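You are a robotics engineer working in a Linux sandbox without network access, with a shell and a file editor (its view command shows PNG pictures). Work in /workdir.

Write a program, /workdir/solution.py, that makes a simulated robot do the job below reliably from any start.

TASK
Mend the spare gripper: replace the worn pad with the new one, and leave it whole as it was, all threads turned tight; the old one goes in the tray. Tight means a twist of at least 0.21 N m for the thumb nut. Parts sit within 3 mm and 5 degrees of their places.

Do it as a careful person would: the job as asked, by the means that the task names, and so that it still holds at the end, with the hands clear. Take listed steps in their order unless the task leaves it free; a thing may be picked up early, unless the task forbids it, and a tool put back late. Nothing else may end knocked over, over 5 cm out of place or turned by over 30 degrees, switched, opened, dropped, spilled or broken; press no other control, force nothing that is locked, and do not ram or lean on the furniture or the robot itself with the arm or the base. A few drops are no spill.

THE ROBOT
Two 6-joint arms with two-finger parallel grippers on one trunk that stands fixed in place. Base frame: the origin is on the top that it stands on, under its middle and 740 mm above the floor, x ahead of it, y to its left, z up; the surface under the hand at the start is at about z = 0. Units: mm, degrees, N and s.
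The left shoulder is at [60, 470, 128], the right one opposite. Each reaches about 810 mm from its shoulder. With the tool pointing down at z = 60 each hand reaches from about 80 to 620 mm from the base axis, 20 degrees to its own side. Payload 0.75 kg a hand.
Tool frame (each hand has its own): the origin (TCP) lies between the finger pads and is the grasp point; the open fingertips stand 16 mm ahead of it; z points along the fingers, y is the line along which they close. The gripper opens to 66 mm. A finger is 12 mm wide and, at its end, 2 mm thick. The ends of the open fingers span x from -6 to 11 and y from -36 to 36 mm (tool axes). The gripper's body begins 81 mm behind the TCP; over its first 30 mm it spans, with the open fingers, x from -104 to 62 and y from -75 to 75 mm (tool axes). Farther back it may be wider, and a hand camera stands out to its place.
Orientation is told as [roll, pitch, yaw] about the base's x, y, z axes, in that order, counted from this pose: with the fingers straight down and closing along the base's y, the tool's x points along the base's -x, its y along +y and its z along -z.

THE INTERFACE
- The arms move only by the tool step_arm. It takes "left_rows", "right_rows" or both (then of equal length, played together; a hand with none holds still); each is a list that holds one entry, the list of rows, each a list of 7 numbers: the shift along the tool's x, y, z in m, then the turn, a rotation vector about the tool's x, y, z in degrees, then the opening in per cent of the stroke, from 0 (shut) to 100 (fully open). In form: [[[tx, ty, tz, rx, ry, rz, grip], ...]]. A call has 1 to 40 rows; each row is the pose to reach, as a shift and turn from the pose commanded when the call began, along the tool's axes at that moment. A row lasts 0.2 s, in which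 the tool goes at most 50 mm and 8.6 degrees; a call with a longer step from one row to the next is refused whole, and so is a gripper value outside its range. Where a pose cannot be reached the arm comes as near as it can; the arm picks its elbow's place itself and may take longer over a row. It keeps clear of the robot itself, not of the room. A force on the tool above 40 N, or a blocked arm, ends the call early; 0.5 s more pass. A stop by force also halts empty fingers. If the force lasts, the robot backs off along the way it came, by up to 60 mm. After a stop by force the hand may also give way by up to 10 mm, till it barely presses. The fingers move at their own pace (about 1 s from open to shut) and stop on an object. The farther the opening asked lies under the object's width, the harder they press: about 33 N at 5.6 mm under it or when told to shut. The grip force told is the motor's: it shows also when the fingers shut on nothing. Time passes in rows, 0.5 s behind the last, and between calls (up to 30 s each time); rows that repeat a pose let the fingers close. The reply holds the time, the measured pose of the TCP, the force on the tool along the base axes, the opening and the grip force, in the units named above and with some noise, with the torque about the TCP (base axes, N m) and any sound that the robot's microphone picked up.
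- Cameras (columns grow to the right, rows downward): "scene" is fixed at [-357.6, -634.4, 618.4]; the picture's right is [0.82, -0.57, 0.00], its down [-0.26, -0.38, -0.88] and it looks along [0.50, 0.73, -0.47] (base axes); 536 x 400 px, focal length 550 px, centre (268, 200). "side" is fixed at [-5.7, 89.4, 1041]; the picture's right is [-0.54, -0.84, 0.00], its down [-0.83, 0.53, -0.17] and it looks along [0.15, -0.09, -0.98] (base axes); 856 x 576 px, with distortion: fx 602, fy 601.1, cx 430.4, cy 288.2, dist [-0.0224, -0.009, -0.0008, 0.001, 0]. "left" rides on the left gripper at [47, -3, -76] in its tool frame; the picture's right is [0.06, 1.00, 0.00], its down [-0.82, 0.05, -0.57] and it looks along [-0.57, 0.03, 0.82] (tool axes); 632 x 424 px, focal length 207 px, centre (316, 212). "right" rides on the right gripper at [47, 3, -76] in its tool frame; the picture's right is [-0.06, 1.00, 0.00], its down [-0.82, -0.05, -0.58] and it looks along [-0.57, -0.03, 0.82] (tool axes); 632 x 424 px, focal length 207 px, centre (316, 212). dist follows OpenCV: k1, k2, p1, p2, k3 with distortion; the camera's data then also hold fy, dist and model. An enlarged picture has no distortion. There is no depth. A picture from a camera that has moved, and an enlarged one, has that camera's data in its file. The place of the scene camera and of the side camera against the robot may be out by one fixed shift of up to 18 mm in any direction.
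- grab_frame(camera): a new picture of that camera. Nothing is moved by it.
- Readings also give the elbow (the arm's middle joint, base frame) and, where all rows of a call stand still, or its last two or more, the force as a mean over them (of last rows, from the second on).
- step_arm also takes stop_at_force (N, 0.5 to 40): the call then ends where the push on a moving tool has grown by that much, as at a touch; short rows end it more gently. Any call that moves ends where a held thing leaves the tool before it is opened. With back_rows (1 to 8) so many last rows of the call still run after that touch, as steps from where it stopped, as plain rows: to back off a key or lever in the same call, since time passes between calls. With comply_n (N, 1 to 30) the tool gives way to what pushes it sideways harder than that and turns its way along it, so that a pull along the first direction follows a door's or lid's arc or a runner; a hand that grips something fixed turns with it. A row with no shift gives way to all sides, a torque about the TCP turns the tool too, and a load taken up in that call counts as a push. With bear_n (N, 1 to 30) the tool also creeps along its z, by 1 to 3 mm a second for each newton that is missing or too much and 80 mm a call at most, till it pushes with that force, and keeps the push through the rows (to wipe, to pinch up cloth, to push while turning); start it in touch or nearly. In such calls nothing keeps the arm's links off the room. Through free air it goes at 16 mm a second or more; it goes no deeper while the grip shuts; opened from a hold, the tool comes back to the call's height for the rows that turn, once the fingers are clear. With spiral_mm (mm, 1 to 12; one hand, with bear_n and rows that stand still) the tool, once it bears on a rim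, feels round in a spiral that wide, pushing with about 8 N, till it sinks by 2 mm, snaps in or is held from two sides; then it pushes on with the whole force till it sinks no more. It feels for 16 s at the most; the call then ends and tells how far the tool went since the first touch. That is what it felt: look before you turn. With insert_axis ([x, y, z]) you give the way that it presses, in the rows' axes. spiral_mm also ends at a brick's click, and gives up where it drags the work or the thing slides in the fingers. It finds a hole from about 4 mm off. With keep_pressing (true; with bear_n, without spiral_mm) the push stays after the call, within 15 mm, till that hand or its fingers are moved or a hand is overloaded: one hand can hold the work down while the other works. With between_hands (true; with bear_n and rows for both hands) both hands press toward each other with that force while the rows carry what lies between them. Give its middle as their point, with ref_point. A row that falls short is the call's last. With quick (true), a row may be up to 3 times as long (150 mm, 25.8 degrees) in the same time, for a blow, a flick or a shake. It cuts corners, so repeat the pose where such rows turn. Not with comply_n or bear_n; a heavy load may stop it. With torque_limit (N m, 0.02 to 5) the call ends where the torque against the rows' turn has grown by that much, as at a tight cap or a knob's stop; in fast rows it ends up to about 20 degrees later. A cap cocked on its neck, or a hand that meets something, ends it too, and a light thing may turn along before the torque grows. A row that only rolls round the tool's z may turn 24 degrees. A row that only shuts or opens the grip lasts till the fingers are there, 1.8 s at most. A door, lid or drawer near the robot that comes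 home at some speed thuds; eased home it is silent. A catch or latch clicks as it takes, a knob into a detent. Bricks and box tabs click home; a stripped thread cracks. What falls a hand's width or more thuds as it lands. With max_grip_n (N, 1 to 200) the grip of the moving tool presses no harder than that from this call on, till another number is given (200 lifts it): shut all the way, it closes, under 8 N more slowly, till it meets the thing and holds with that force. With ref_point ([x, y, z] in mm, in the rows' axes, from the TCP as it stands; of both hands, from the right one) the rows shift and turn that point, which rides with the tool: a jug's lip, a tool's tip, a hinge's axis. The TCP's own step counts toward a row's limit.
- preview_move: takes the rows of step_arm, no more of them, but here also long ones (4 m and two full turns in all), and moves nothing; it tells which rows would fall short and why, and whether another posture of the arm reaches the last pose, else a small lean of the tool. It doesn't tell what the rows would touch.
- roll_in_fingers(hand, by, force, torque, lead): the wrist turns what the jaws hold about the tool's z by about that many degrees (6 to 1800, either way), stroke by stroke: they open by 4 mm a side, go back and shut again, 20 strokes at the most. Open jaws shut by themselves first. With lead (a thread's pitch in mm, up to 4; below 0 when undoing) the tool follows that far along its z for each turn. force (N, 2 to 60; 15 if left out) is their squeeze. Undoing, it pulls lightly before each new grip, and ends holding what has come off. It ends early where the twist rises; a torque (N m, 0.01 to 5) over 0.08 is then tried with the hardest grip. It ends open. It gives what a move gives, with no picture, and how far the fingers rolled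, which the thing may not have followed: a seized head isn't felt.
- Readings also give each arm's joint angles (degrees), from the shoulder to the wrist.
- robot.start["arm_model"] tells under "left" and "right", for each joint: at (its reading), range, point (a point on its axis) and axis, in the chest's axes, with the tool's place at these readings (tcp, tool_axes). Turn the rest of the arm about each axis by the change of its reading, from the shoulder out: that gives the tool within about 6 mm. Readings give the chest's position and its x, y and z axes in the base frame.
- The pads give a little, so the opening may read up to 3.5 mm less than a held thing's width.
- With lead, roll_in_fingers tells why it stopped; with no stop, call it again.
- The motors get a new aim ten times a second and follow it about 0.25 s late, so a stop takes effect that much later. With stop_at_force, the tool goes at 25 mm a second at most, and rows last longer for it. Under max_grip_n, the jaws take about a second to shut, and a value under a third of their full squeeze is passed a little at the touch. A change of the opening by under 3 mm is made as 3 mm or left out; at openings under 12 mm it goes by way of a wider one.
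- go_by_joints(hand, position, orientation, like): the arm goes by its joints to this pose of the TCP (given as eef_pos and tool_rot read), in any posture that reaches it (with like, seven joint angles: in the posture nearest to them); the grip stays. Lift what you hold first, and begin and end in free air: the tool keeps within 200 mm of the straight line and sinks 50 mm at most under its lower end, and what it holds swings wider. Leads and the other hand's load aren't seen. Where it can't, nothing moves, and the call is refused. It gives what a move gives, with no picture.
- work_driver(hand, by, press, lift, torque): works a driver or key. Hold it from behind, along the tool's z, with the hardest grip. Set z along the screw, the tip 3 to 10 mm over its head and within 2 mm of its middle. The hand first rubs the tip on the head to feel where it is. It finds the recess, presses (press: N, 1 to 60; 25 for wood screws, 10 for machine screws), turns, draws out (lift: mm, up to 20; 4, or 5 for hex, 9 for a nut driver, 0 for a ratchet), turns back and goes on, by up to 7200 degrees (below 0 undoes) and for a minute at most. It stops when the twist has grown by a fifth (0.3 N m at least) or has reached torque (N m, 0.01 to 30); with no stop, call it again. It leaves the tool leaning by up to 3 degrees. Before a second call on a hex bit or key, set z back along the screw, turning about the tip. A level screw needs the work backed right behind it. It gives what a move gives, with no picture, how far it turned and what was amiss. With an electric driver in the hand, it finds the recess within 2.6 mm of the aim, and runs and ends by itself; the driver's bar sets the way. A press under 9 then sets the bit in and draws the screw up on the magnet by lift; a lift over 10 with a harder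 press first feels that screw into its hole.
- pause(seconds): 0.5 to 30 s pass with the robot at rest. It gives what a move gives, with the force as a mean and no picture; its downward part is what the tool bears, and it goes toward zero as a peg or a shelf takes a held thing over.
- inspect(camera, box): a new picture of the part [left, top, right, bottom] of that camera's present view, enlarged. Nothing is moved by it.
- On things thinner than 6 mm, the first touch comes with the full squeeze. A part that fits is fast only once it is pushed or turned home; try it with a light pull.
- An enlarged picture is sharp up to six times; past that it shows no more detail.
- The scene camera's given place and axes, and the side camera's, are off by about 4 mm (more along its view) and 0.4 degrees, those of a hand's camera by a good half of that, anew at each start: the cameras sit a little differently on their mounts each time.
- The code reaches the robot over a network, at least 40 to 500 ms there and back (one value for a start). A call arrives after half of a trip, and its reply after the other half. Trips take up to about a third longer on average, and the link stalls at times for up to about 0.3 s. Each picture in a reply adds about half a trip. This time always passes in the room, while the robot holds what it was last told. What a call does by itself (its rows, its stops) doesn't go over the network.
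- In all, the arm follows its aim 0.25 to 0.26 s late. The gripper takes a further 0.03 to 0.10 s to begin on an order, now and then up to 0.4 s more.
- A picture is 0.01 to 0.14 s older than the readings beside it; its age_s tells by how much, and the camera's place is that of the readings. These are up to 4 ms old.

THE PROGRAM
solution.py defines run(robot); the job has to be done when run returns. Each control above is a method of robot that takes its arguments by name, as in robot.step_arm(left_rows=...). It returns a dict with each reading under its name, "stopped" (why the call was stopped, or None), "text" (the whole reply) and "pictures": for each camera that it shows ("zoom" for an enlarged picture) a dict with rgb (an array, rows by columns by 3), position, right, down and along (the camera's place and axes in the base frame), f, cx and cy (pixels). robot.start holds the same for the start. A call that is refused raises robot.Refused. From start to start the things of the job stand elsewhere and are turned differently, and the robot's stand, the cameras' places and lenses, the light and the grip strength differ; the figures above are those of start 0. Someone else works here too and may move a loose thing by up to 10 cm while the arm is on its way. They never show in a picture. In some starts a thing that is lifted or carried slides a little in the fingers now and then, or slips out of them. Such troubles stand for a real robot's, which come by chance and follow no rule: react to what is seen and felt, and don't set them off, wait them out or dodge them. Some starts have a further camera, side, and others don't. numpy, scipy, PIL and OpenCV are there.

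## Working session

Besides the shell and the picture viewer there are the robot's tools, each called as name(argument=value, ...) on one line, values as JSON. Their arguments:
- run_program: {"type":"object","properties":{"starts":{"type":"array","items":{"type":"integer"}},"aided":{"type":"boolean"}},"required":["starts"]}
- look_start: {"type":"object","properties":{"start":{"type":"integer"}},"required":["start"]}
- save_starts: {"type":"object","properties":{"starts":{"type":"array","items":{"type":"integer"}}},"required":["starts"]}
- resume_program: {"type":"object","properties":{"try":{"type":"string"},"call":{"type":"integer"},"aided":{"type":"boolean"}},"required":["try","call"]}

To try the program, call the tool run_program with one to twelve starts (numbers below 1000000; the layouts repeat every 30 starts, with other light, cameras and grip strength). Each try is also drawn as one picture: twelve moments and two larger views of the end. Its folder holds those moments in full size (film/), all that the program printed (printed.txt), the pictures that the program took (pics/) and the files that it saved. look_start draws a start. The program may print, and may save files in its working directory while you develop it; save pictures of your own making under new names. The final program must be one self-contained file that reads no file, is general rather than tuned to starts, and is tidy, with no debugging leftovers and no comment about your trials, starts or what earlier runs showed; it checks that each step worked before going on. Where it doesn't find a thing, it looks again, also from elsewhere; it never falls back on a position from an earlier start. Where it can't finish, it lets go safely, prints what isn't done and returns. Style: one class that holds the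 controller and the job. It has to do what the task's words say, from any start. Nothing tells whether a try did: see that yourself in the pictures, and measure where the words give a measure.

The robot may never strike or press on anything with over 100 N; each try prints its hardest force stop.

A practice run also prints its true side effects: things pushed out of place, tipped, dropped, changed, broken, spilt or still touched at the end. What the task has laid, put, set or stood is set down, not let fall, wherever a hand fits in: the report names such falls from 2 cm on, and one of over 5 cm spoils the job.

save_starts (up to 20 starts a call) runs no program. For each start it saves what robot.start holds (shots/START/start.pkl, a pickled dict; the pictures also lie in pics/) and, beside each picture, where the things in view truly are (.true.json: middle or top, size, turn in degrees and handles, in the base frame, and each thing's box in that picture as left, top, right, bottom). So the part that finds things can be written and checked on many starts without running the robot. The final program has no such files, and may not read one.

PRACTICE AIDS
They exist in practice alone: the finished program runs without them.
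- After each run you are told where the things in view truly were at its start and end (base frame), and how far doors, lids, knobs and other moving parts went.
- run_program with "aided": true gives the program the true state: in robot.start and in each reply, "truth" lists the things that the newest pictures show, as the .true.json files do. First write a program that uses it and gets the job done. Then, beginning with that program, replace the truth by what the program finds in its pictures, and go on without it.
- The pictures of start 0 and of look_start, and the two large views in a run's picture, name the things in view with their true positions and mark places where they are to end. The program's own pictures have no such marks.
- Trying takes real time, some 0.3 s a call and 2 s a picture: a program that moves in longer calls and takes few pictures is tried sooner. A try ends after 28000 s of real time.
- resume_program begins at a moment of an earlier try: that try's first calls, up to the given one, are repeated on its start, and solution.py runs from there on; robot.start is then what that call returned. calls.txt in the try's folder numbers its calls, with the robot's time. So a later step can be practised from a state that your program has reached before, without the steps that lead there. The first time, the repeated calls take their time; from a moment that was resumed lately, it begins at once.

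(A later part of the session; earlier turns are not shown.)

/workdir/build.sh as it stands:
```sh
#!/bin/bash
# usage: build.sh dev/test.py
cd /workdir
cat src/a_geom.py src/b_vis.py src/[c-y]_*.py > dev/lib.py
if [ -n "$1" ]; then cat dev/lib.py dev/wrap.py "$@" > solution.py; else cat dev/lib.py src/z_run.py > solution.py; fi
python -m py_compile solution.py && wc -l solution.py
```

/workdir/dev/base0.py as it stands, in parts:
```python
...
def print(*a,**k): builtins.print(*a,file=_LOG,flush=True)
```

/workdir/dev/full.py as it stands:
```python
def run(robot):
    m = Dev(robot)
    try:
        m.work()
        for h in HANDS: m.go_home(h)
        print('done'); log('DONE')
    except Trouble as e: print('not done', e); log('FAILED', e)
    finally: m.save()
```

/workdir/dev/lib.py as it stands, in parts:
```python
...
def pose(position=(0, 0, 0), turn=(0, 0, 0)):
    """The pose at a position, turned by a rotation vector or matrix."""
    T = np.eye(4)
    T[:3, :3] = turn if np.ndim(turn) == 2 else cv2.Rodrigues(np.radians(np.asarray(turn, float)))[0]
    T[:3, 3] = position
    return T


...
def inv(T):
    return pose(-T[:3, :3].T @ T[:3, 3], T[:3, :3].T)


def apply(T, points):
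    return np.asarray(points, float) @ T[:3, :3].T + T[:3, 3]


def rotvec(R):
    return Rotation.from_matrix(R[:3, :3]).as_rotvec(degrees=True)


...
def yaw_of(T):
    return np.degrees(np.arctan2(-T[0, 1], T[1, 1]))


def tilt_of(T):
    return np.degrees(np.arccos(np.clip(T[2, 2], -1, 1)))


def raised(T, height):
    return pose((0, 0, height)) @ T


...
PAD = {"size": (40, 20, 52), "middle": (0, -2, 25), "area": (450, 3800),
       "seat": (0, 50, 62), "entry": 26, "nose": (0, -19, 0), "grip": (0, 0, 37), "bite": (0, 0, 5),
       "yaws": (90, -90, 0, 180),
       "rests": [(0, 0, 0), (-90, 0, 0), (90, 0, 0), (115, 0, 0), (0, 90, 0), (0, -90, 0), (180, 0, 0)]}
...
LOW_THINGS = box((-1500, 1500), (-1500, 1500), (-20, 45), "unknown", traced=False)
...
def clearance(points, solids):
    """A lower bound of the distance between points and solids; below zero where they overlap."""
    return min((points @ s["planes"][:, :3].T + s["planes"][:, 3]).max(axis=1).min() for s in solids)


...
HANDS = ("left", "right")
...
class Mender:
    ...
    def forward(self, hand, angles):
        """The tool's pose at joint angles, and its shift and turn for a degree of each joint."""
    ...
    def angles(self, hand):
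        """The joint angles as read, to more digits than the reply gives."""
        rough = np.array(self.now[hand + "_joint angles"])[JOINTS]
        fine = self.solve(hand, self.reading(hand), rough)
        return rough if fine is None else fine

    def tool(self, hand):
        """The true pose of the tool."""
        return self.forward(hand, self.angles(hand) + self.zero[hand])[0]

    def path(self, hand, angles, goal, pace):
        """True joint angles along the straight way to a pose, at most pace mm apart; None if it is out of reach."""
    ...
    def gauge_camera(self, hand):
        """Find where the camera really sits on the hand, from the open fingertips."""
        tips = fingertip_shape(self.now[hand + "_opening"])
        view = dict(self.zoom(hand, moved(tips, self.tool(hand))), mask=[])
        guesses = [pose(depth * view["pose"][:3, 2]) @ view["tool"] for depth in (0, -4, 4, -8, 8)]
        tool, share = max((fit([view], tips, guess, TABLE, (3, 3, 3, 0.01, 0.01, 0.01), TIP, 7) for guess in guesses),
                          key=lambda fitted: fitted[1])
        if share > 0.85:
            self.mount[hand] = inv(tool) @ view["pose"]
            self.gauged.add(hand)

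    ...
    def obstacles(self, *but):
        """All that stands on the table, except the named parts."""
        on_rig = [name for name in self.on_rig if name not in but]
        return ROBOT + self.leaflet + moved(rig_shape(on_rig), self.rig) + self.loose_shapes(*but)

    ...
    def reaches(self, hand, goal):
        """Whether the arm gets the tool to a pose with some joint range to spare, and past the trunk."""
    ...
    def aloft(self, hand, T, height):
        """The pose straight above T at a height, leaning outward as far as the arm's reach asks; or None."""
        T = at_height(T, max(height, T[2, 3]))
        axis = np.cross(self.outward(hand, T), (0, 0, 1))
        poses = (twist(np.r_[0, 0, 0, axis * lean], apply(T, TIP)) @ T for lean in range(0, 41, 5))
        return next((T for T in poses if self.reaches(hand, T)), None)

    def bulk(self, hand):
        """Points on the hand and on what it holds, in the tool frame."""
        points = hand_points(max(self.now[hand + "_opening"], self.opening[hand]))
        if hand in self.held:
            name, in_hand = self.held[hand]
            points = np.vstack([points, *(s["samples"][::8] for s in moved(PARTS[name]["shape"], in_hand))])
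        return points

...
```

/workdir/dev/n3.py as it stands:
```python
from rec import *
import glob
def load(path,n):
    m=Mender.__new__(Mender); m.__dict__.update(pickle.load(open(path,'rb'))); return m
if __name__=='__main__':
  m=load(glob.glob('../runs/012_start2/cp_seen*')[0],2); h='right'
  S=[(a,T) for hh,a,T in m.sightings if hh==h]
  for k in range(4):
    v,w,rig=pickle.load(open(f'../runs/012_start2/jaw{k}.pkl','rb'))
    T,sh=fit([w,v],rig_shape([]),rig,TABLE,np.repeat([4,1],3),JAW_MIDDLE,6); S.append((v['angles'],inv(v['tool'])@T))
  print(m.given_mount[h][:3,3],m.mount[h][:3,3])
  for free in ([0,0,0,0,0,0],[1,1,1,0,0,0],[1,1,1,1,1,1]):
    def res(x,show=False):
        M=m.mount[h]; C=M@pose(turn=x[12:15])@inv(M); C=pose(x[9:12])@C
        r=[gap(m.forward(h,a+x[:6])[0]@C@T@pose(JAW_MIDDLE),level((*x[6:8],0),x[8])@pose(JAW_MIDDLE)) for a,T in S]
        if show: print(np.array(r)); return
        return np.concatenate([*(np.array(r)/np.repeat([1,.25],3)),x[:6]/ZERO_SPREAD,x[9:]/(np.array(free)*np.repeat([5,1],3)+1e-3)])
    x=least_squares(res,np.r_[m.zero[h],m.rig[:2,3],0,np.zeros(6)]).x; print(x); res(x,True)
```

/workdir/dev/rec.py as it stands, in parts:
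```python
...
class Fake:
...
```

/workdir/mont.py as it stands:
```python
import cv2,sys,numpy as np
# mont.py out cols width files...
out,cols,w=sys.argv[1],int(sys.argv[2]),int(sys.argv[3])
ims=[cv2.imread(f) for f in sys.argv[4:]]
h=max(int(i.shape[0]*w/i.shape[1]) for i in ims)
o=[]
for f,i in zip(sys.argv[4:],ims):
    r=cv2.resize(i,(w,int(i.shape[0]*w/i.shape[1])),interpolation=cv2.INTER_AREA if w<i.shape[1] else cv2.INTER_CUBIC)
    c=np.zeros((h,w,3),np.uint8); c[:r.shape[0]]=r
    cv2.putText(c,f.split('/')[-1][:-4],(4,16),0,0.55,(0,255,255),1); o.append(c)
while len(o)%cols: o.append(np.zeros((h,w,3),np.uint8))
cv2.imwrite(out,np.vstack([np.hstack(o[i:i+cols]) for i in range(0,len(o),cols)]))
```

```bash
cd /workdir; cat runs/018_start3/log.txt | cut -c1-150 | grep -v "share 0.[0-4]"; echo; grep -v "  fit " runs/018_start0/log.txt | awk '/held .*worn pad/ && !f {f=1} f' | head -50 | cut -c1-220
```

```text
  fit 1 share 0.80 moved [ 2.18  2.24 -1.03 -0.    0.    0.  ] at [ 222.38 -338.26  327.77] yaw -0.3 tilt 179.9
  fit 2 share 0.50 moved [ 1.77  0.34  0.38 -0.    0.   -0.  ] at [ 219.68 -340.02  332.45] yaw -0.3 tilt 179.9
  fit 3 share 0.79 moved [-0.34  2.41  1.15 -0.   -0.    0.  ] at [ 222.15 -338.23  326.68] yaw -0.3 tilt 179.9
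  fit 4 share 0.61 moved [ 2.73 -0.62  0.54 -0.    0.   -0.  ] at [ 218.34 -340.84  335.89] yaw -0.3 tilt 179.9
  fit 5 share 0.58 moved [ 0.06  0.67 -0.35 -0.    0.    0.  ] at [ 224.85 -340.11  321.91] yaw -0.3 tilt 179.9
  fit 6 share 0.77 moved [ 2.12  2.28 -0.91 -0.    0.    0.  ] at [ 302.22 -177.12  338.69] yaw -0.1 tilt 179.8
  fit 8 share 0.77 moved [-0.36  2.42  1.12 -0.    0.    0.  ] at [ 302.04 -177.13  337.45] yaw -0.1 tilt 179.8
  fit 9 share 0.53 moved [ 2.71 -0.58  0.63  0.    0.   -0.  ] at [ 298.22 -179.68  346.77] yaw -0.1 tilt 179.8
  fit 10 share 0.56 moved [-0.22  0.87  0.26 -0.    0.    0.  ] at [ 304.48 -178.82  333.31] yaw -0.1 tilt 179.8
  fit 11 share 0.71 moved [ 2.13  2.27 -0.92 -0.    0.    0.  ] at [ 150.03 -186.93  348.18] yaw 0.2 tilt 179.5
  fit 13 share 0.70 moved [-0.11  2.42  2.   -0.    0.    0.  ] at [ 150.1  -186.94  347.83] yaw 0.2 tilt 179.5
  fit 15 share 0.52 moved [ 0.03  0.74 -0.43  0.   -0.   -0.  ] at [ 152.55 -188.76  342.14] yaw 0.2 tilt 179.5
  fit 16 share 0.79 moved [ 2.14  2.26 -0.98 -0.    0.    0.  ] at [ 232.14 -127.14  319.12] yaw 0.2 tilt 179.7
  fit 17 share 0.50 moved [ 1.79  0.4   0.33 -0.    0.   -0.  ] at [ 229.48 -128.87  323.69] yaw 0.2 tilt 179.7
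  fit 18 share 0.80 moved [-0.38  2.41  1.1  -0.   -0.    0.  ] at [ 231.93 -127.12  317.94] yaw 0.2 tilt 179.7
  fit 19 share 0.62 moved [ 2.74 -0.59  0.53  0.    0.   -0.  ] at [ 228.12 -129.72  327.16] yaw 0.2 tilt 179.7
  fit 20 share 0.59 moved [ 0.05  0.59 -0.27 -0.   -0.    0.  ] at [ 234.66 -129.08  313.3 ] yaw 0.2 tilt 179.7
  fit 21 share 0.68 moved [ 2.12  2.29 -0.86 -0.    0.    0.  ] at [  60.72 -258.81  349.34] yaw 0.2 tilt 179.3
  fit 23 share 0.68 moved [-0.14  2.37  2.14 -0.    0.    0.  ] at [  60.79 -258.84  349.09] yaw 0.2 tilt 179.3
  fit 25 share 0.61 moved [-0.26  0.9   0.34 -0.    0.    0.  ] at [  63.   -260.42  344.05] yaw 0.2 tilt 179.3
  fit 26 share 0.80 moved [-2.27  2.14 -1.   -0.   -0.    0.  ] at [ 218.03 -127.76  298.4 ] yaw 89.9 tilt 179.7
  fit 27 share 0.53 moved [-0.34  1.68  0.57  0.   -0.   -0.  ] at [ 219.82 -130.5   303.26] yaw 89.9 tilt 179.7
  fit 28 share 0.80 moved [-2.42 -0.35  1.15  0.   -0.    0.  ] at [ 218.02 -127.97  297.26] yaw 89.9 tilt 179.7
  fit 29 share 0.56 moved [ 0.59  2.73  0.56 -0.    0.   -0.  ] at [ 220.62 -131.73  306.53] yaw 89.9 tilt 179.7
  fit 30 share 0.56 moved [-0.83 -0.15  0.1  -0.   -0.    0.  ] at [ 219.74 -125.49  292.93] yaw 89.9 tilt 179.7
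  fit 31 share 0.80 moved [-2.27  2.13 -0.88 -0.   -0.    0.  ] at [ 327.13 -327.67  338.82] yaw 90.2 tilt 179.1
  fit 32 share 0.53 moved [-0.25  1.55  1.01 -0.   -0.   -0.  ] at [ 329.06 -330.59  343.95] yaw 90.2 tilt 179.1
  fit 33 share 0.80 moved [-2.39 -0.39  1.19  0.   -0.    0.  ] at [ 327.1  -327.85  337.64] yaw 90.2 tilt 179.1
  fit 34 share 0.59 moved [ 0.58  2.73  0.62 -0.    0.   -0.  ] at [ 329.79 -331.74  346.81] yaw 90.2 tilt 179.1
  fit 35 share 0.50 moved [-0.73 -0.04 -0.14 -0.   -0.    0.  ] at [ 328.86 -325.17  333.07] yaw 90.2 tilt 179.1
  fit 36 share 0.52 moved [ 1.82  1.15 -0.19  0.    0.    0.  ] at [221.92 342.75 328.01] yaw -0.2 tilt 179.5
  fit 38 share 1.00 moved [ 1.73 -0.44 -1.86  0.    0.   -0.  ] at [224.1  341.28 323.06] yaw -0.2 tilt 179.5
  fit 40 share 1.00 moved [-0.51 -0.55  1.3   0.   -0.   -0.  ] at [224.14 341.28 322.92] yaw -0.2 tilt 179.5
  fit 41 share 0.78 moved [  6.37 -21.42 -16.44   3.09  -0.74   1.48] at [ 292.26 -106.06  -21.52] yaw 1.7 tilt 3.2
  zero left [-0.   -0.15 -0.1   2.61 -0.89 -0.  ] rig [ 278.1  -131.79] 0.82
  fit 42 share 0.89 moved [-0.24 -0.28  0.1   0.14 -0.7   0.13] at [ 275.33 -136.01   -0.12] yaw 0.7 tilt 0.7
  zero left [ 0.   -0.22  0.05  3.02 -0.66 -1.24] rig [ 262.81 -134.86] -0.68
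FAILED the spare gripper was not found

  held worn pad [-0.13  0.58 30.87] tool z in part [-0. -0. -1.] open 38.9
     truth worn pad [220.0, 15.0, 128.0] -90.0 0 mine-true [-0.09  0.59 -0.19] yaw -0.1 tilt 0.3
=== checkpoint s06 119 t 222.6 real 271
STEP [] held {'right': 'worn pad'} loose {'tray': [268.0, -234.0, 0.0], 'new pad': [65.0, 81.0, 0.0], 'nut': [102.0, -121.0, 0.0], 'keeper': [156.0, -158.0, 0.0]} binned False
  sight right tray (array([ 263.42, -232.35,   -1.58]), 'yaw 112.9 tilt 0.0')
     truth tray [264.0, -232.0, 15.0] -67.0 0 mine-true [-0.58 -0.35 -1.58] yaw 89.9 tilt 0.0
  held worn pad [-0.14  0.67 32.68] tool z in part [ 0.   -0.05 -1.  ] open 38.9
     truth worn pad [267.0, -230.0, 86.0] 24.0 3 mine-true [0.35 0.39 4.03] yaw -0.8 tilt 2.1
  sink 0 [0. 0. 0. 0. 0. 0.] over floor 13.0 F [-1.6, -1.6, 14.2]
  lower 1 [-1.14 -2.45 -6.04 -0.51 -0.13  0.21] F [-1.6, -1.6, 14.2] None
TROUBLE 126 something is in the way of the worn pad
=== checkpoint t06 126 t 237.2 real 290
=== checkpoint s07 127 t 240.5 real 294
STEP [] held {'right': 'worn pad'} loose {'new pad': [65.0, 81.0, 0.0], 'nut': [102.0, -121.0, 0.0], 'keeper': [156.0, -158.0, 0.0], 'tray': [263.0, -232.0, -2.0]} binned False
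  sight right tray (array([ 265.08, -232.76,   -0.31]), 'yaw 114.8 tilt 0.0')
     truth tray [264.0, -232.0, 15.0] -67.0 0 mine-true [ 1.08 -0.76 -0.31] yaw 91.8 tilt 0.0
  held worn pad [-0.13  1.17 34.41] tool z in part [ 0.   -0.08 -1.  ] open 38.9
     truth worn pad [269.0, -231.0, 81.0] 25.0 3 mine-true [0.69 0.7  8.33] yaw -0.3 tilt 1.8
  sink 0 [0. 0. 0. 0. 0. 0.] over floor 15.3 F [-3.4, -3.6, 17.8]
  lower 1 [-1.63 -2.34 -8.3  -0.62  0.7  -0.09] F [-3.4, -3.6, 17.8] None
TROUBLE 134 something is in the way of the worn pad
=== checkpoint t07 134 t 256.4 real 315
=== checkpoint s08 135 t 259.7 real 318
STEP [] held {'right': 'worn pad'} loose {'new pad': [65.0, 81.0, 0.0], 'nut': [102.0, -121.0, 0.0], 'keeper': [156.0, -158.0, 0.0], 'tray': [265.0, -233.0, -0.0]} binned False
  sight right tray (array([ 264.91, -232.74,   -1.25]), 'yaw 115.2 tilt 0.0')
     truth tray [264.0, -232.0, 15.0] -67.0 0 mine-true [ 0.91 -0.74 -1.25] yaw 92.2 tilt 0.0
  held worn pad [-0.11  1.3  38.28] tool z in part [ 0.  -0.1 -1. ] open 38.9
     truth worn pad [267.0, -232.0, 79.0] 26.0 2 mine-true [0.33 0.2  4.39] yaw -0.3 tilt 1.2
  sink 0 [0. 0. 0. 0. 0. 0.] over floor 12.3 F [-1.6, -2.4, 12.9]
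  lower 1 [-0.9  -1.86 -5.35 -0.37  0.28  0.16] F [-1.6, -2.4, 12.9] None
  sight right tray (array([ 265.1 , -229.65,    1.46]), 'yaw 112.9 tilt 0.0')
     truth tray [265.0, -232.0, 15.0] -67.0 0 mine-true [0.1  2.34 1.46] yaw 89.9 tilt 0.0
=== checkpoint s09 148 t 287.3 real 348
STEP [] held {} loose {'new pad': [65.0, 81.0, 0.0], 'nut': [102.0, -121.0, 0.0], 'keeper': [156.0, -158.0, 0.0], 'worn pad': [264.0, -231.0, 3.0], 'tray': [265.0, -230.0, 1.0]} binned True
  next_grip new pad left yaw 90 tilt 30 None
  sight left new pad (array([64.57, 81.83,  1.84]), 'yaw 28.3 tilt 0.0')
     truth new pad [69.0, 75.0, 26.0] -61.0 0 mine-true [-1.36  1.12  1.85] yaw -0.7 tilt 0.0
  next_grip new pad left yaw 90 tilt 30 None
  settle 5 [-0.09  0.59 -0.81  0.24 -0.56  0.08]
  held new pad [ 0.07 -3.13 33.88] tool z in part [-0.01 -0.49 -0.87] open 38.9
     truth new pad [70.0, 78.0, 62.0] -61.0 1 mine-true [-1.07  1.14  0.61] yaw -0.5 tilt 0.7
=== checkpoint s10 163 t 321.9 real 375
STEP [] held {'left': 'new pad'} loose {'nut': [102.0, -121.0, 0.0], 'keeper': [156.0, -158.0, 0.0], 'worn pad': [264.0, -231.0, 3.0], 'tray': [265.0, -230.0, 1.0]} binned True
TROUBLE 163 the left hand has no clear way to [220.  30. 146.]
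=== checkpoint t10 163 t 321.9 real 376
=== checkpoint s11 164 t 326.9 real 380
STEP [] held {'left': 'new pad'} loose {'nut': [102.0, -121.0, 0.0], 'keeper': [156.0, -158.0, 0.0], 'worn pad': [264.0, -231.0, 3.0], 'tray': [265.0, -230.0, 1.0]} binned True
TROUBLE 164 the left hand has no clear way to [220.  30. 146.]
=== checkpoint t11 164 t 326.9 real 383
=== checkpoint s12 165 t 331.5 real 387
```

```bash
cd /workdir && grep -v "  fit " runs/018_start1/log.txt | awk '/held .*worn pad/ && !f {f=1} f' | grep -v "checkpoint\|^STEP" | head -90 | cut -c1-200
```

```text
  held worn pad [-0.98 -1.46 39.74] tool z in part [ 0.04  0.07 -1.  ] open 38.9
     truth worn pad [270.0, -84.0, 108.0] -90.0 1 mine-true [-1.17  2.87  7.76] yaw 1.7 tilt 5.3
  sight right tray (array([ 288.69, -293.7 ,    1.69]), 'yaw 91.7 tilt 0.0')
     truth tray [287.0, -290.0, 15.0] -88.0 0 mine-true [ 1.69 -3.7   1.69] yaw 89.7 tilt 0.0
  held worn pad [-1.07 -1.4  40.88] tool z in part [ 0.04  0.07 -1.  ] open 38.9
     truth worn pad [291.0, -294.0, 81.0] 2.0 6 mine-true [1.11 2.25 9.39] yaw 1.1 tilt 1.0
  STOP 112 stopped in row 4 (right hand): the force on the tool changed by as much as was asked; the commanded pose now lies on the row's line, as far along as the tool got [0.1, -0.3, 1.8]
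  lower 1 [ 1.1  -2.24 -8.2  -0.64 -0.12 -0.19] F [0.1, -0.3, 1.8] stopped in row 4 (right hand): the force on the tool changed by as much as was asked; the commanded pose now lies on the row's line, 
TROUBLE 112 something is in the way of the worn pad
  sight right tray (array([ 288.6 , -302.05,    1.56]), 'yaw 91.7 tilt 0.0')
     truth tray [288.0, -290.0, 15.0] -88.0 0 mine-true [  0.6  -12.05   1.56] yaw 89.7 tilt 0.0
  held worn pad [-0.89 -1.17 41.79] tool z in part [ 0.06  0.07 -1.  ] open 38.9
     truth worn pad [291.0, -305.0, 81.0] 1.0 4 mine-true [-0.03  2.72  8.08] yaw 1.3 tilt 1.3
  STOP 120 stopped in row 5 (right hand): the force on the tool changed by as much as was asked; the commanded pose now lies on the row's line, as far along as the tool got [0.5, 1.0, 4.0]
  lower 1 [-0.02  0.   -7.23  0.19  0.22 -0.16] F [0.5, 1.0, 4.0] stopped in row 5 (right hand): the force on the tool changed by as much as was asked; the commanded pose now lies on the row's line, a
TROUBLE 120 something is in the way of the worn pad
  sight right tray (array([ 286.53, -301.97,   -1.28]), 'yaw 91.9 tilt 0.0')
     truth tray [288.0, -290.0, 15.0] -88.0 0 mine-true [ -1.47 -11.96  -1.28] yaw 89.9 tilt 0.0
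  held worn pad [-0.96 -1.21 42.38] tool z in part [ 0.06  0.07 -1.  ] open 38.9
     truth worn pad [289.0, -305.0, 78.0] 1.0 4 mine-true [0.17 3.11 8.17] yaw 1.6 tilt 0.3
  sink 0 [0. 0. 0. 0. 0. 0.] over floor 15.6 F [-3.1, -1.7, 16.5]
  lower 1 [-1.24 -1.72 -8.59 -0.39  0.28  0.09] F [-3.1, -1.7, 16.5] None
TROUBLE 128 something is in the way of the worn pad
  sight right tray (array([ 286.95, -301.06,   -1.45]), 'yaw 91.9 tilt 0.0')
     truth tray [288.0, -290.0, 15.0] -88.0 0 mine-true [ -1.05 -11.06  -1.45] yaw 89.9 tilt 0.0
  held worn pad [-0.64 -0.88 43.22] tool z in part [ 0.06  0.07 -1.  ] open 38.9
     truth worn pad [291.0, -304.0, 82.0] 1.0 2 mine-true [0.63 2.98 5.74] yaw 1.4 tilt 0.4
  STOP 136 stopped in row 4 (right hand): the force on the tool changed by as much as was asked; the commanded pose now lies on the row's line, as far along as the tool got [0.2, -0.2, 5.1]
  lower 1 [ 0.25 -0.04 -7.73 -0.27  0.36 -0.04] F [0.2, -0.2, 5.1] stopped in row 4 (right hand): the force on the tool changed by as much as was asked; the commanded pose now lies on the row's line, 
TROUBLE 136 something is in the way of the worn pad
  sight right tray (array([ 287.01, -301.57,   -1.49]), 'yaw 91.9 tilt 0.0')
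     truth tray [288.0, -290.0, 15.0] -88.0 0 mine-true [ -0.99 -11.57  -1.49] yaw 89.9 tilt 0.0
  held worn pad [-0.53 -0.68 43.62] tool z in part [ 0.06  0.07 -1.  ] open 38.9
     truth worn pad [291.0, -305.0, 80.0] 1.0 2 mine-true [0.21 2.23 6.14] yaw 1.5 tilt 0.3
  STOP 144 stopped in row 4 (right hand): the force on the tool changed by as much as was asked; the commanded pose now lies on the row's line, as far along as the tool got [-0.1, -0.6, 4.8]
  lower 1 [-0.73 -0.51 -7.37 -0.06  0.24 -0.04] F [-0.1, -0.6, 4.8] stopped in row 4 (right hand): the force on the tool changed by as much as was asked; the commanded pose now lies on the row's line,
TROUBLE 144 something is in the way of the worn pad
  sight right tray (array([ 287.07, -301.8 ,   -1.25]), 'yaw 91.9 tilt 0.0')
     truth tray [288.0, -290.0, 15.0] -88.0 0 mine-true [ -0.93 -11.79  -1.25] yaw 89.9 tilt 0.0
  held worn pad [-0.28 -0.24 44.5 ] tool z in part [ 0.05  0.05 -1.  ] open 38.9
     truth worn pad [290.0, -305.0, 82.0] 2.0 2 mine-true [0.74 2.95 4.9 ] yaw 0.5 tilt 1.2
  sink 0 [0. 0. 0. 0. 0. 0.] over floor 12.8 F [-1.3, -0.8, 13.5]
  lower 1 [-0.98 -0.42 -5.76 -0.26  0.16 -0.09] F [-1.3, -0.8, 13.5] None
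  sight right tray (array([ 287.9 , -286.13,    3.97]), 'yaw 91.9 tilt 0.0')
     truth tray [288.0, -290.0, 15.0] -88.0 0 mine-true [-0.1   3.88  3.97] yaw 89.9 tilt 0.0
  next_grip new pad right yaw -90 tilt 0 None
  sight right new pad (array([157.93,  45.08,  -1.18]), 'yaw -53.1 tilt 0.1')
     truth new pad [155.0, 40.0, 26.0] -143.0 0 mine-true [-2.23  1.2  -1.17] yaw -0.1 tilt 0.1
  next_grip new pad right yaw -90 tilt 0 None
  settle 8 [-0.76 -0.16  0.61  0.14  0.22 -0.18]
  held new pad [ 0.14 -0.33 40.78] tool z in part [-0.    0.01 -1.  ] open 38.9
     truth new pad [156.0, 42.0, 55.0] -144.0 0 mine-true [-2.29  1.7  -1.27] yaw 0.7 tilt 0.3
  zero right [ 0.03  0.21 -0.38  0.37  0.24 -1.32] rig [ 268.89 -124.91] 0.31
  held new pad [ 0.12 -0.38 40.78] tool z in part [-0.    0.01 -1.  ] open 38.9
     truth new pad [268.0, -82.0, 128.0] -90.0 1 mine-true [-1.44  2.06  1.26] yaw 0.3 tilt 1.0
  settle 3 [ 0.02  0.22 -0.27  0.12  0.08  0.09]
  sink 12 [ 0.24  0.39 -4.43 -0.4   0.2  -0.  ] over floor 3.8 F [-0.6, -0.8, 6.8]
  STOP 197 stopped in row 5 (right hand): it sank and bears again, or is held from two sides; the commanded pose is now the measured one [0.8, 0.9, 3.7]
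  sink 8 [ 0.17  0.44 -0.71 -0.2   0.1   0.  ] over floor 6.8 F [-1.3, -3.3, 8.6]
  lower 9 [-0.17 -1.44  0.2   0.32 -0.22  0.02] F [-1.3, -3.3, 8.6] None
  zero right [ 0.01  0.12 -0.25  0.38  0.17 -1.35] rig [ 268.7 -125.4] 0.31
  seat_error new pad [-0.01  0.31 -0.33  0.47  0.    0.16]
  next_grip keeper right yaw 90 tilt 0 None
  sight right keeper (array([ 121.01, -166.42,   -0.65]), 'yaw 0.0 tilt 0.0')
     truth keeper [122.0, -165.0, 5.0] -90.0 0 mine-true [-0.99  4.58 -0.65] yaw 0.0 tilt 0.0
  next_grip keeper right yaw 90 tilt 0 None
  settle 1 [-0.49 -0.05  0.47 -0.25 -0.18 -0.08]
TROUBLE 218 the fingers did not close on the keeper
  next_grip keeper right yaw 90 tilt 0 None
  sight right keeper None
  note keeper [  77.7  -256.19    0.  ] yaw -0.0 tilt 0.0
  next_grip keeper right yaw 90 tilt 0 None
  sight right keeper (array([  77.1 , -253.25,   -0.28]), 'yaw 2.7 tilt 0.0')
     truth keeper [78.0, -252.0, 5.0] -87.0 0 mine-true [-1.18  4.74 -0.28] yaw -0.3 tilt 0.0
  next_grip keeper right yaw 90 tilt 0 None
  settle 3 [-0.17 -0.13 -0.45  0.09  0.23  0.22]
  held keeper [-0.09  5.95  4.48] tool z in part [ 0.    0.03 -1.  ] open 35.3
     truth keeper [79.0, -251.0, 45.0] -87.0 0 mine-true [-1.8   4.86 -0.76] yaw -0.1 tilt 1.8
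  zero right [ 0.02  0.04 -0.12  0.38  0.12 -1.33] rig [ 268.47 -125.7 ] 0.29
  held keeper [-0.02  6.02  4.23] tool z in part [ 0.    0.03 -1.  ] open 35.3
     truth keeper [265.0, -122.0, 125.0] -89.0 2 mine-true [-1.32  4.06 -0.66] yaw 0.3 tilt 1.1
  settle 8 [ 0.05 -0.39  0.46  0.24  0.11 -0.22]
  sink 9 [ 0.06  0.48 -7.97 -0.79  0.51  0.01] over floor -0.5 F [0.0, 0.0, -0.7]
  sink 9 [ 0.11  0.21 -4.07 -0.7   0.3   0.01] over floor 5.4 F [-2.5, -4.6, 7.2]
  lower 10 [-0.11 -1.69  1.6   0.53 -0.39 -0.61] F [-2.5, -4.6, 7.2] None
  zero right [ 0.01  0.04 -0.14  0.38  0.12 -1.34] rig [ 268.55 -125.57] 0.30
  seat_error keeper [ 0.09  0.23 -0.89  0.26  0.    0.36]
  next_grip nut right yaw 90 tilt 0 None
  sight right nut (array([ 158.75, -221.35,    1.56]), 'yaw -0.0 tilt 0.0')
     truth nut [160.0, -224.0, 9.0] -70.0 0 mine-true [-1.25  2.65  1.56] yaw -20.0 tilt 0.0
```

```bash
cd /workdir && grep -B3 "held worn pad" runs/018_start0/log.txt | grep "fit\|held" | cut -c1-150; grep -B3 "held worn pad" runs/018_start1/log.txt | grep "fit\|held" | cut -c1-150 | head -8
```

```text
  fit 26 share 0.85 moved [ 0.11 -0.18  0.32  0.17 -0.11 -0.07] at [220.02  22.18 101.83] yaw -0.1 tilt 0.3
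  held worn pad [-0.13  0.58 30.87] tool z in part [-0. -0. -1.] open 38.9
  fit 28 share 0.64 moved [ 0.02  0.04 -1.81 -1.39  2.22  0.17] at [ 260.44 -232.27   64.27] yaw 113.2 tilt 2.1
  held worn pad [-0.14  0.67 32.68] tool z in part [ 0.   -0.05 -1.  ] open 38.9
  fit 30 share 0.62 moved [ 0.4   0.19 -1.74 -0.8   1.82  0.28] at [ 262.99 -233.24   63.55] yaw 114.7 tilt 1.8
  held worn pad [-0.13  1.17 34.41] tool z in part [ 0.   -0.08 -1.  ] open 38.9
  fit 32 share 0.66 moved [ 0.05  0.01 -3.88 -0.43  0.77  0.07] at [ 260.97 -234.79   57.53] yaw 115.7 tilt 1.2
  held worn pad [-0.11  1.3  38.28] tool z in part [ 0.  -0.1 -1. ] open 38.9
  fit 26 share 0.39 moved [ 0.12  0.14  0.23  0.61 -0.28  0.09] at [268.42 -74.64  97.89] yaw 0.2 tilt 0.3
  fit 27 share 0.62 moved [ 0.51  0.68 -8.41 -4.04  2.49  1.4 ] at [267.33 -76.68  89.37] yaw 1.7 tilt 5.3
  held worn pad [-0.98 -1.46 39.74] tool z in part [ 0.04  0.07 -1.  ] open 38.9
  fit 29 share 0.63 moved [ 0.03  0.09 -1.13 -0.21  0.27 -0.05] at [ 285.2  -291.94   64.5 ] yaw 93.1 tilt 1.0
  held worn pad [-1.07 -1.4  40.88] tool z in part [ 0.04  0.07 -1.  ] open 38.9
  fit 31 share 0.65 moved [ 0.23 -0.18 -0.92 -0.64 -0.23 -0.3 ] at [ 284.25 -303.07   63.15] yaw 92.3 tilt 1.3
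  held worn pad [-0.89 -1.17 41.79] tool z in part [ 0.06  0.07 -1.  ] open 38.9
  fit 33 share 0.63 moved [-0.05  0.06 -0.59 -0.12 -0.07 -0.13] at [ 282.57 -302.28   60.2 ] yaw 92.6 tilt 0.3
```

```bash
cd /workdir && python mont.py /tmp/m.png 3 632 runs/018_start0/fit026.jpg runs/018_start0/fit028.jpg runs/018_start0/fit030.jpg runs/018_start1/fit026.jpg runs/018_start1/fit027.jpg runs/018_start3/fit001.jpg
```

```text
(no output)
```

View /tmp/m.png

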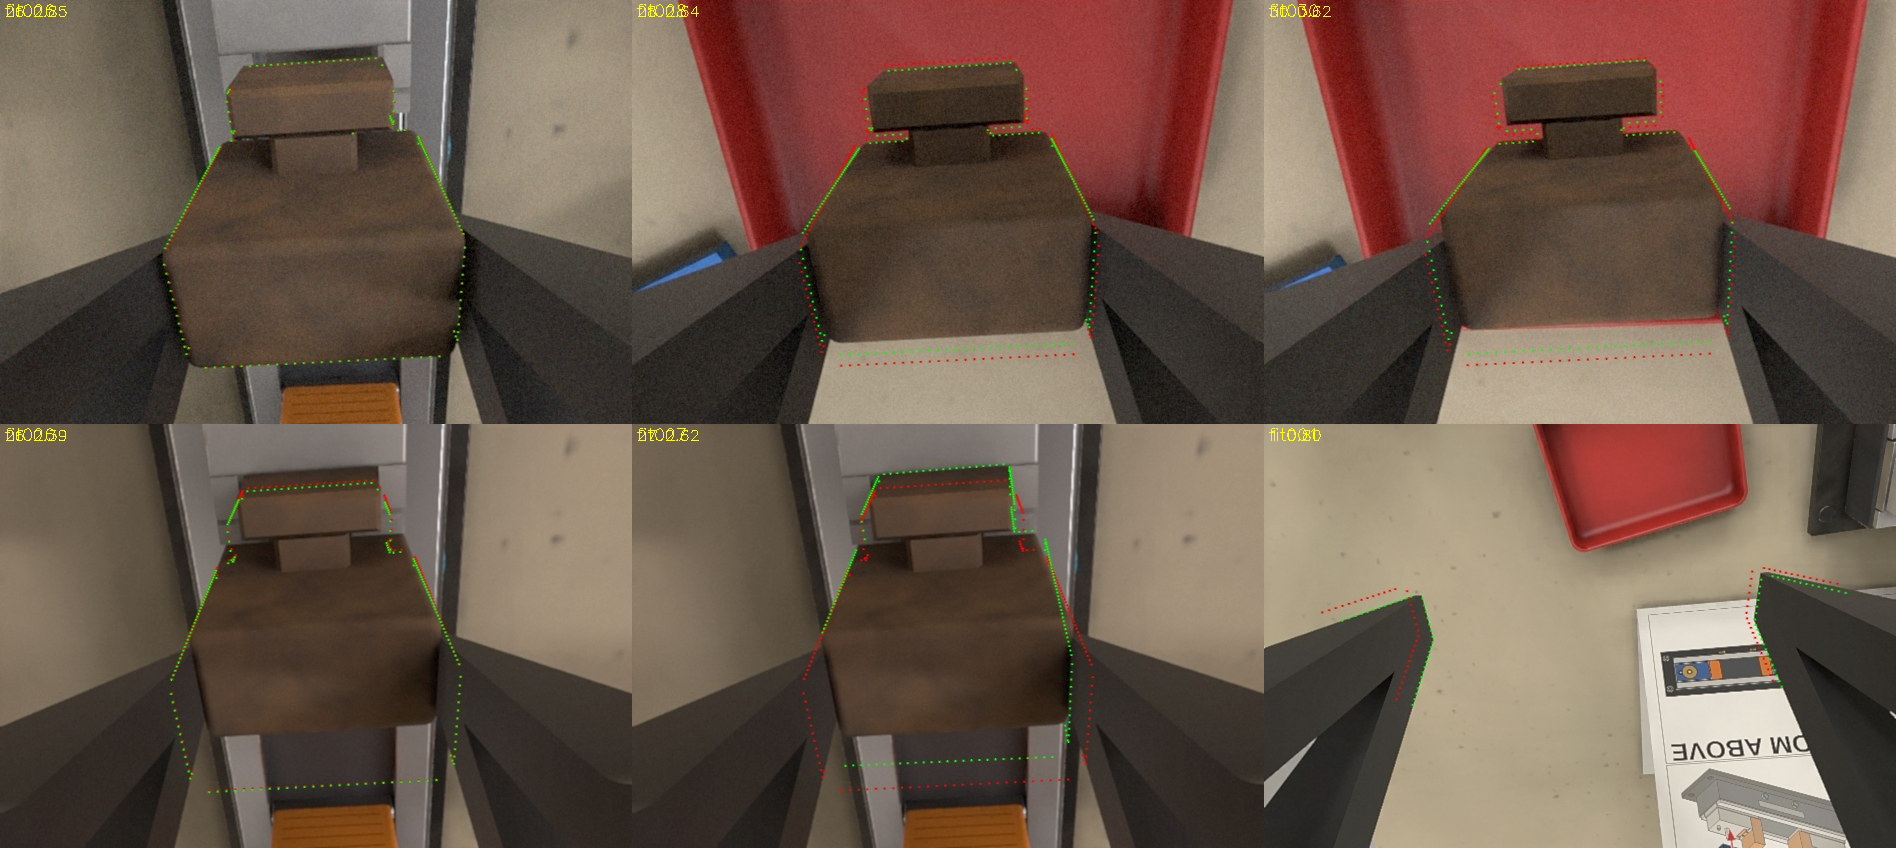

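```bash
cd /workdir && python - <<'EOF'
import cv2,numpy as np
im=cv2.imread('runs/018_start3/fit026.jpg')
a=cv2.resize(im[130:300,40:190],None,fx=4,fy=4,interpolation=cv2.INTER_CUBIC); b=cv2.resize(im[130:300,460:610],None,fx=4,fy=4,interpolation=cv2.INTER_CUBIC)
cv2.imwrite('/tmp/m.png',np.hstack([a,b]))
EOF
cat runs/018_start3/pics/000_right.json; cat runs/018_start3/pics/005_zoom.json; cat shots/0/pics/000_right.json; grep -o "right_opening[^,]*" runs/018_start3/calls.txt | head -2
```

```text
{"position": [253.1, -184.9, 341.7], "right": [0.0557, 0.9983, -0.0131], "down": [0.8247, -0.0386, 0.5644], "along": [0.563, -0.0422, -0.8254], "f": 206.6, "cx": 316.0, "cy": 212.0, "age_s": 0.042}{"position": [173.5, -336.8, 405.2], "right": [0.065, 0.9979, 0.0026], "down": [0.8162, -0.0547, 0.5752], "along": [0.5741, -0.0352, -0.8181], "f": 515.3, "cx": 319.7, "cy": 269.4, "age_s": 0.054}{"position": [236.9, -39.0, 339.7], "right": [0.0512, 0.9985, -0.021], "down": [0.8242, -0.0303, 0.5654], "along": [0.5639, -0.0462, -0.8245], "f": 206.6, "cx": 316.0, "cy": 212.0, "age_s": 0.034}
```

View /tmp/m.png

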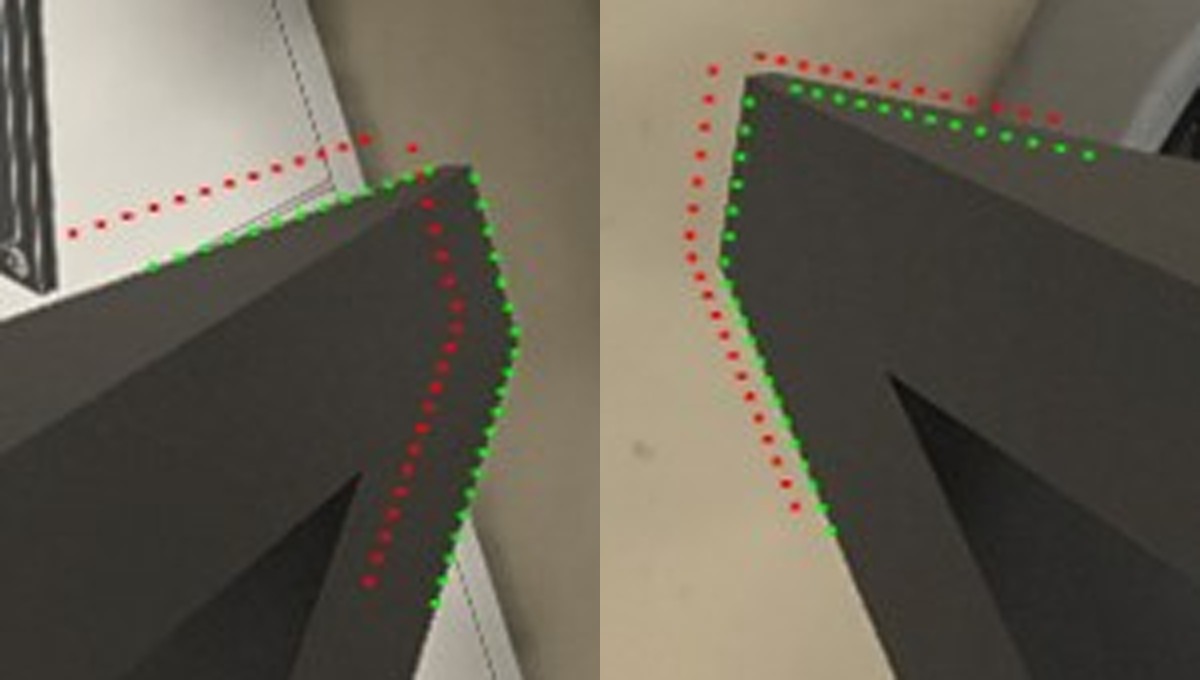

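```bash
cd /workdir && sed -i 's/(3, 3, 3, 0.01, 0.01, 0.01), TIP, 7)/np.repeat([3, 0.35], 3), TIP, 7)/' src/d_see.py && ./build.sh dev/full.py && cd dev && cat > g7.py <<'EOF'
from rec import *
import lib
_f=lib.fit; L=[]
def f(*a):
    r=_f(*a); L.append(r[1]); return r
lib.fit=f; A={h:[] for h in HANDS}
for s in range(30):
    m=Mender(Fake(s)); o=''
    for h in HANDS:
        M=m.mount[h]; L.clear(); m.gauge_camera(h); r=rotvec(inv(M)@m.mount[h]); A[h].append(r); o+=f'{h} {np.sort(L)[::-1]} {r}   '
    print(s,o)
for h in HANDS: print(np.mean(A[h],0),np.std(A[h],0))
EOF
python g7.py
```

```text
1500 solution.py
0 left [1.   1.   0.61 0.58 0.41] [ 0.    0.03 -0.14]   right [0.94 0.94 0.64 0.44 0.24] [ 0.01 -0.02  0.14]   
1 left [1.   1.   0.7  0.68 0.47] [0.01 0.   0.05]   right [1.   1.   0.36 0.24 0.09] [ 0.   -0.02  0.12]   
2 left [0.98 0.98 0.98 0.41 0.41] [-0.01  0.01 -0.05]   right [0.92 0.92 0.68 0.39 0.2 ] [-0.    0.01 -0.04]   
3 left [1.   1.   0.71 0.59 0.26] [-0.    0.01 -0.05]   right [0.95 0.95 0.58 0.56 0.47] [ 0.   -0.04  0.25]   
4 left [1.   1.   1.   0.47 0.41] [-0.01  0.01 -0.06]   right [0.98 0.98 0.74 0.55 0.47] [ 0.01 -0.04  0.26]   
5 left [1.   1.   0.71 0.52 0.47] [ 0.01 -0.   -0.02]   right [0.97 0.95 0.53 0.39 0.27] [ 0.01 -0.03  0.09]   
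6 left [1.   1.   0.68 0.64 0.56] [-0.01  0.01 -0.03]   right [0.95 0.5  0.5  0.44 0.2 ] [-0.01 -0.01  0.05]   
7 left [0.89 0.89 0.67 0.5  0.48] [ 0.    0.01 -0.03]   right [0.94 0.94 0.74 0.64 0.59] [ 0.   -0.   -0.04]   
8 left [1.   0.98 0.7  0.56 0.52] [ 0.    0.   -0.12]   right [1.   1.   0.7  0.5  0.39] [ 0.01 -0.   -0.01]   
9 left [1.   1.   1.   0.64 0.5 ] [-0.01  0.01 -0.07]   right [1.   1.   0.62 0.44 0.33] [-0.02 -0.   -0.03]   
10 left [0.98 0.98 0.68 0.58 0.48] [ 0.    0.01 -0.04]   right [0.92 0.92 0.91 0.48 0.42] [ 0.01 -0.02  0.1 ]   
11 left [0.97 0.97 0.67 0.65 0.55] [ 0.    0.01 -0.12]   right [0.97 0.97 0.45 0.38 0.32] [ 0.   -0.01  0.06]   
12 left [1.   1.   1.   0.55 0.5 ] [ 0.01  0.01 -0.01]   right [1.   0.79 0.73 0.26 0.23] [ 0.   -0.02  0.14]   
13 left [1.   1.   0.7  0.53 0.5 ] [-0.   -0.    0.01]   right [1.   1.   1.   0.7  0.47] [-0.   -0.02  0.08]   
14 left [1.   1.   0.52 0.44 0.3 ] [-0.   -0.01  0.08]   right [0.95 0.95 0.95 0.56 0.5 ] [-0.01 -0.03  0.14]   
15 left [1.   1.   0.7  0.2  0.14] [ 0.    0.01 -0.05]   right [1.   1.   1.   0.52 0.52] [ 0.01 -0.01  0.06]   
16 left [1.   1.   0.7  0.7  0.12] [-0.    0.02 -0.11]   right [1.   1.   0.7  0.47 0.45] [-0.   -0.02  0.13]   
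17 left [0.94 0.94 0.77 0.52 0.48] [ 0.01 -0.01  0.1 ]   right [1.   1.   0.7  0.41 0.35] [0.01 0.   0.04]   
18 left [0.98 0.98 0.98 0.41 0.38] [ 0.01  0.02 -0.07]   right [0.98 0.98 0.71 0.65 0.38] [ 0.   -0.03  0.21]   
19 left [1.   0.7  0.7  0.5  0.38] [ 0.01 -0.01 -0.03]   right [0.98 0.98 0.7  0.67 0.5 ] [ 0.01 -0.    0.03]   
20 left [1.   1.   1.   0.55 0.53] [-0.    0.02 -0.12]   right [0.92 0.92 0.62 0.55 0.44] [ 0.   -0.02  0.12]   
21 left [1.   1.   0.7  0.55 0.5 ] [ 0.01 -0.    0.02]   right [0.89 0.89 0.89 0.59 0.52] [ 0.   -0.02  0.14]   
22 left [1.   1.   1.   0.56 0.53] [-0.01  0.03 -0.16]   right [1.   1.   0.5  0.5  0.48] [-0.   -0.02  0.04]   
23 left [1.   1.   0.71 0.59 0.47] [ 0.    0.01 -0.07]   right [0.89 0.89 0.88 0.53 0.48] [ 0.01 -0.03  0.15]   
24 left [1.   1.   1.   0.53 0.45] [ 0.01  0.02 -0.1 ]   right [1.   1.   0.55 0.52 0.48] [ 0.01 -0.03  0.13]   
25 left [1.   1.   1.   0.56 0.53] [-0.    0.02 -0.11]   right [1.   1.   1.   0.59 0.52] [ 0.01 -0.02  0.09]   
26 left [1.   1.   1.   0.7  0.55] [ 0.01  0.   -0.04]   right [1.   1.   0.7  0.5  0.42] [-0.    0.   -0.02]   
27 left [1.   1.   0.53 0.5  0.5 ] [ 0.01 -0.   -0.01]   right [1.   1.   1.   0.7  0.52] [ 0.    0.01 -0.06]   
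28 left [1.   1.   1.   0.27 0.12] [ 0.01  0.02 -0.11]   right [0.92 0.92 0.89 0.55 0.06] [ 0.01  0.02 -0.01]   
29 left [1.   1.   1.   0.61 0.59] [ 0.01  0.01 -0.06]   right [0.98 0.98 0.71 0.53 0.48] [ 0.01  0.   -0.02]   
[ 0.    0.01 -0.05] [0.01 0.01 0.06]
[ 0.   -0.01  0.08] [0.01 0.01 0.08]
```

```bash
cd /workdir/dev && cat > p3.py <<'EOF'
from n3 import *
import sys
m=load(sorted(glob.glob('../runs/018_start0/cp_t10*'))[0],0); h='left'
name,ih=m.held[h]
print(m.zero, m.rig[:3,3], m.tool(h)[:3,3], yaw_of(m.tool(h)), m.tool(h)[:3,2], m.angles(h))
goal=m.rig@raised(pose(PAD['seat']),38)@inv(ih)
print(goal[:3,3],goal[:3,2],m.reaches(h,goal),m.reaches(h,m.tool(h)))
q=m.angles(h)+m.zero[h]; here=m.tool(h)
pts=m.bulk(h); solids=[LOW_THINGS]+m.obstacles()
def rep(leg):
    if leg is None: print('   none'); return
    sw=np.vstack([apply(m.forward(h,x)[0],pts) for x in leg]); 
    print('  ',leg[-1],[(i,round(clearance(sw,[s]),1),round(min(15, *(clearance(apply(T, pts), [s]) - 3 for T in (here, goal))),1)) for i,s in enumerate(solids) if clearance(sw,[s])<min(15, *(clearance(apply(T, pts), [s]) - 3 for T in (here, goal)))])
for hh in (130,190,230,290):
    up,over=m.aloft(h,m.tool(h),hh),m.aloft(h,goal,hh)
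    print(hh,up is None or tilt_of(up),over is None or tilt_of(over))
    a=None if up is None else m.path(h,q,up,40); rep(a)
    if a is None or over is None: continue
    b=m.path(h,a[-1],over,40); rep(b)
    if b is not None: rep(m.path(h,b[-1],goal,40))
EOF
python p3.py
```

```text
{'left': array([ 0.08,  0.2 , -0.18, -0.54,  0.67, -0.33]), 'right': array([ 0.4 ,  0.07, -0.4 , -0.58,  0.02,  0.97])} [219.64 -27.25   0.  ] [62.34 91.24 83.01] 118.5161799137988 [ 0.23 -0.42 -0.88] [  98.36   -1.81  126.7   -29.86   34.43 -120.69]
[219.95  30.13 146.33] [-0.01 -0.49 -0.87] True True
130 151.09353027426872 150.78950965115496
   [  98.45   -6.4   121.64  -24.92   43.68 -128.09] []
   [ 64.63   6.93 102.14  17.84  45.75 144.99] [(3, np.float64(-25.9), 15)]
   [ 64.63   6.93 102.14  17.84  45.75 144.99] []
190 151.09353027426872 150.78950965115496
   [  98.45  -10.27  113.56  -20.89   54.7  -134.23] []
   [ 64.63   4.8   96.29  15.87  53.39 148.03] [(3, np.float64(-25.9), 15)]
   [ 64.63   6.93 102.14  17.84  45.75 144.99] []
230 151.09353027426872 150.78950965115496
   [  98.45  -11.51  107.06  -19.25   61.98 -137.34] []
   none
290 151.09353027426872 150.78950965115496
   [  98.45  -11.48   95.55  -17.73   72.87 -141.28] []
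   none
```

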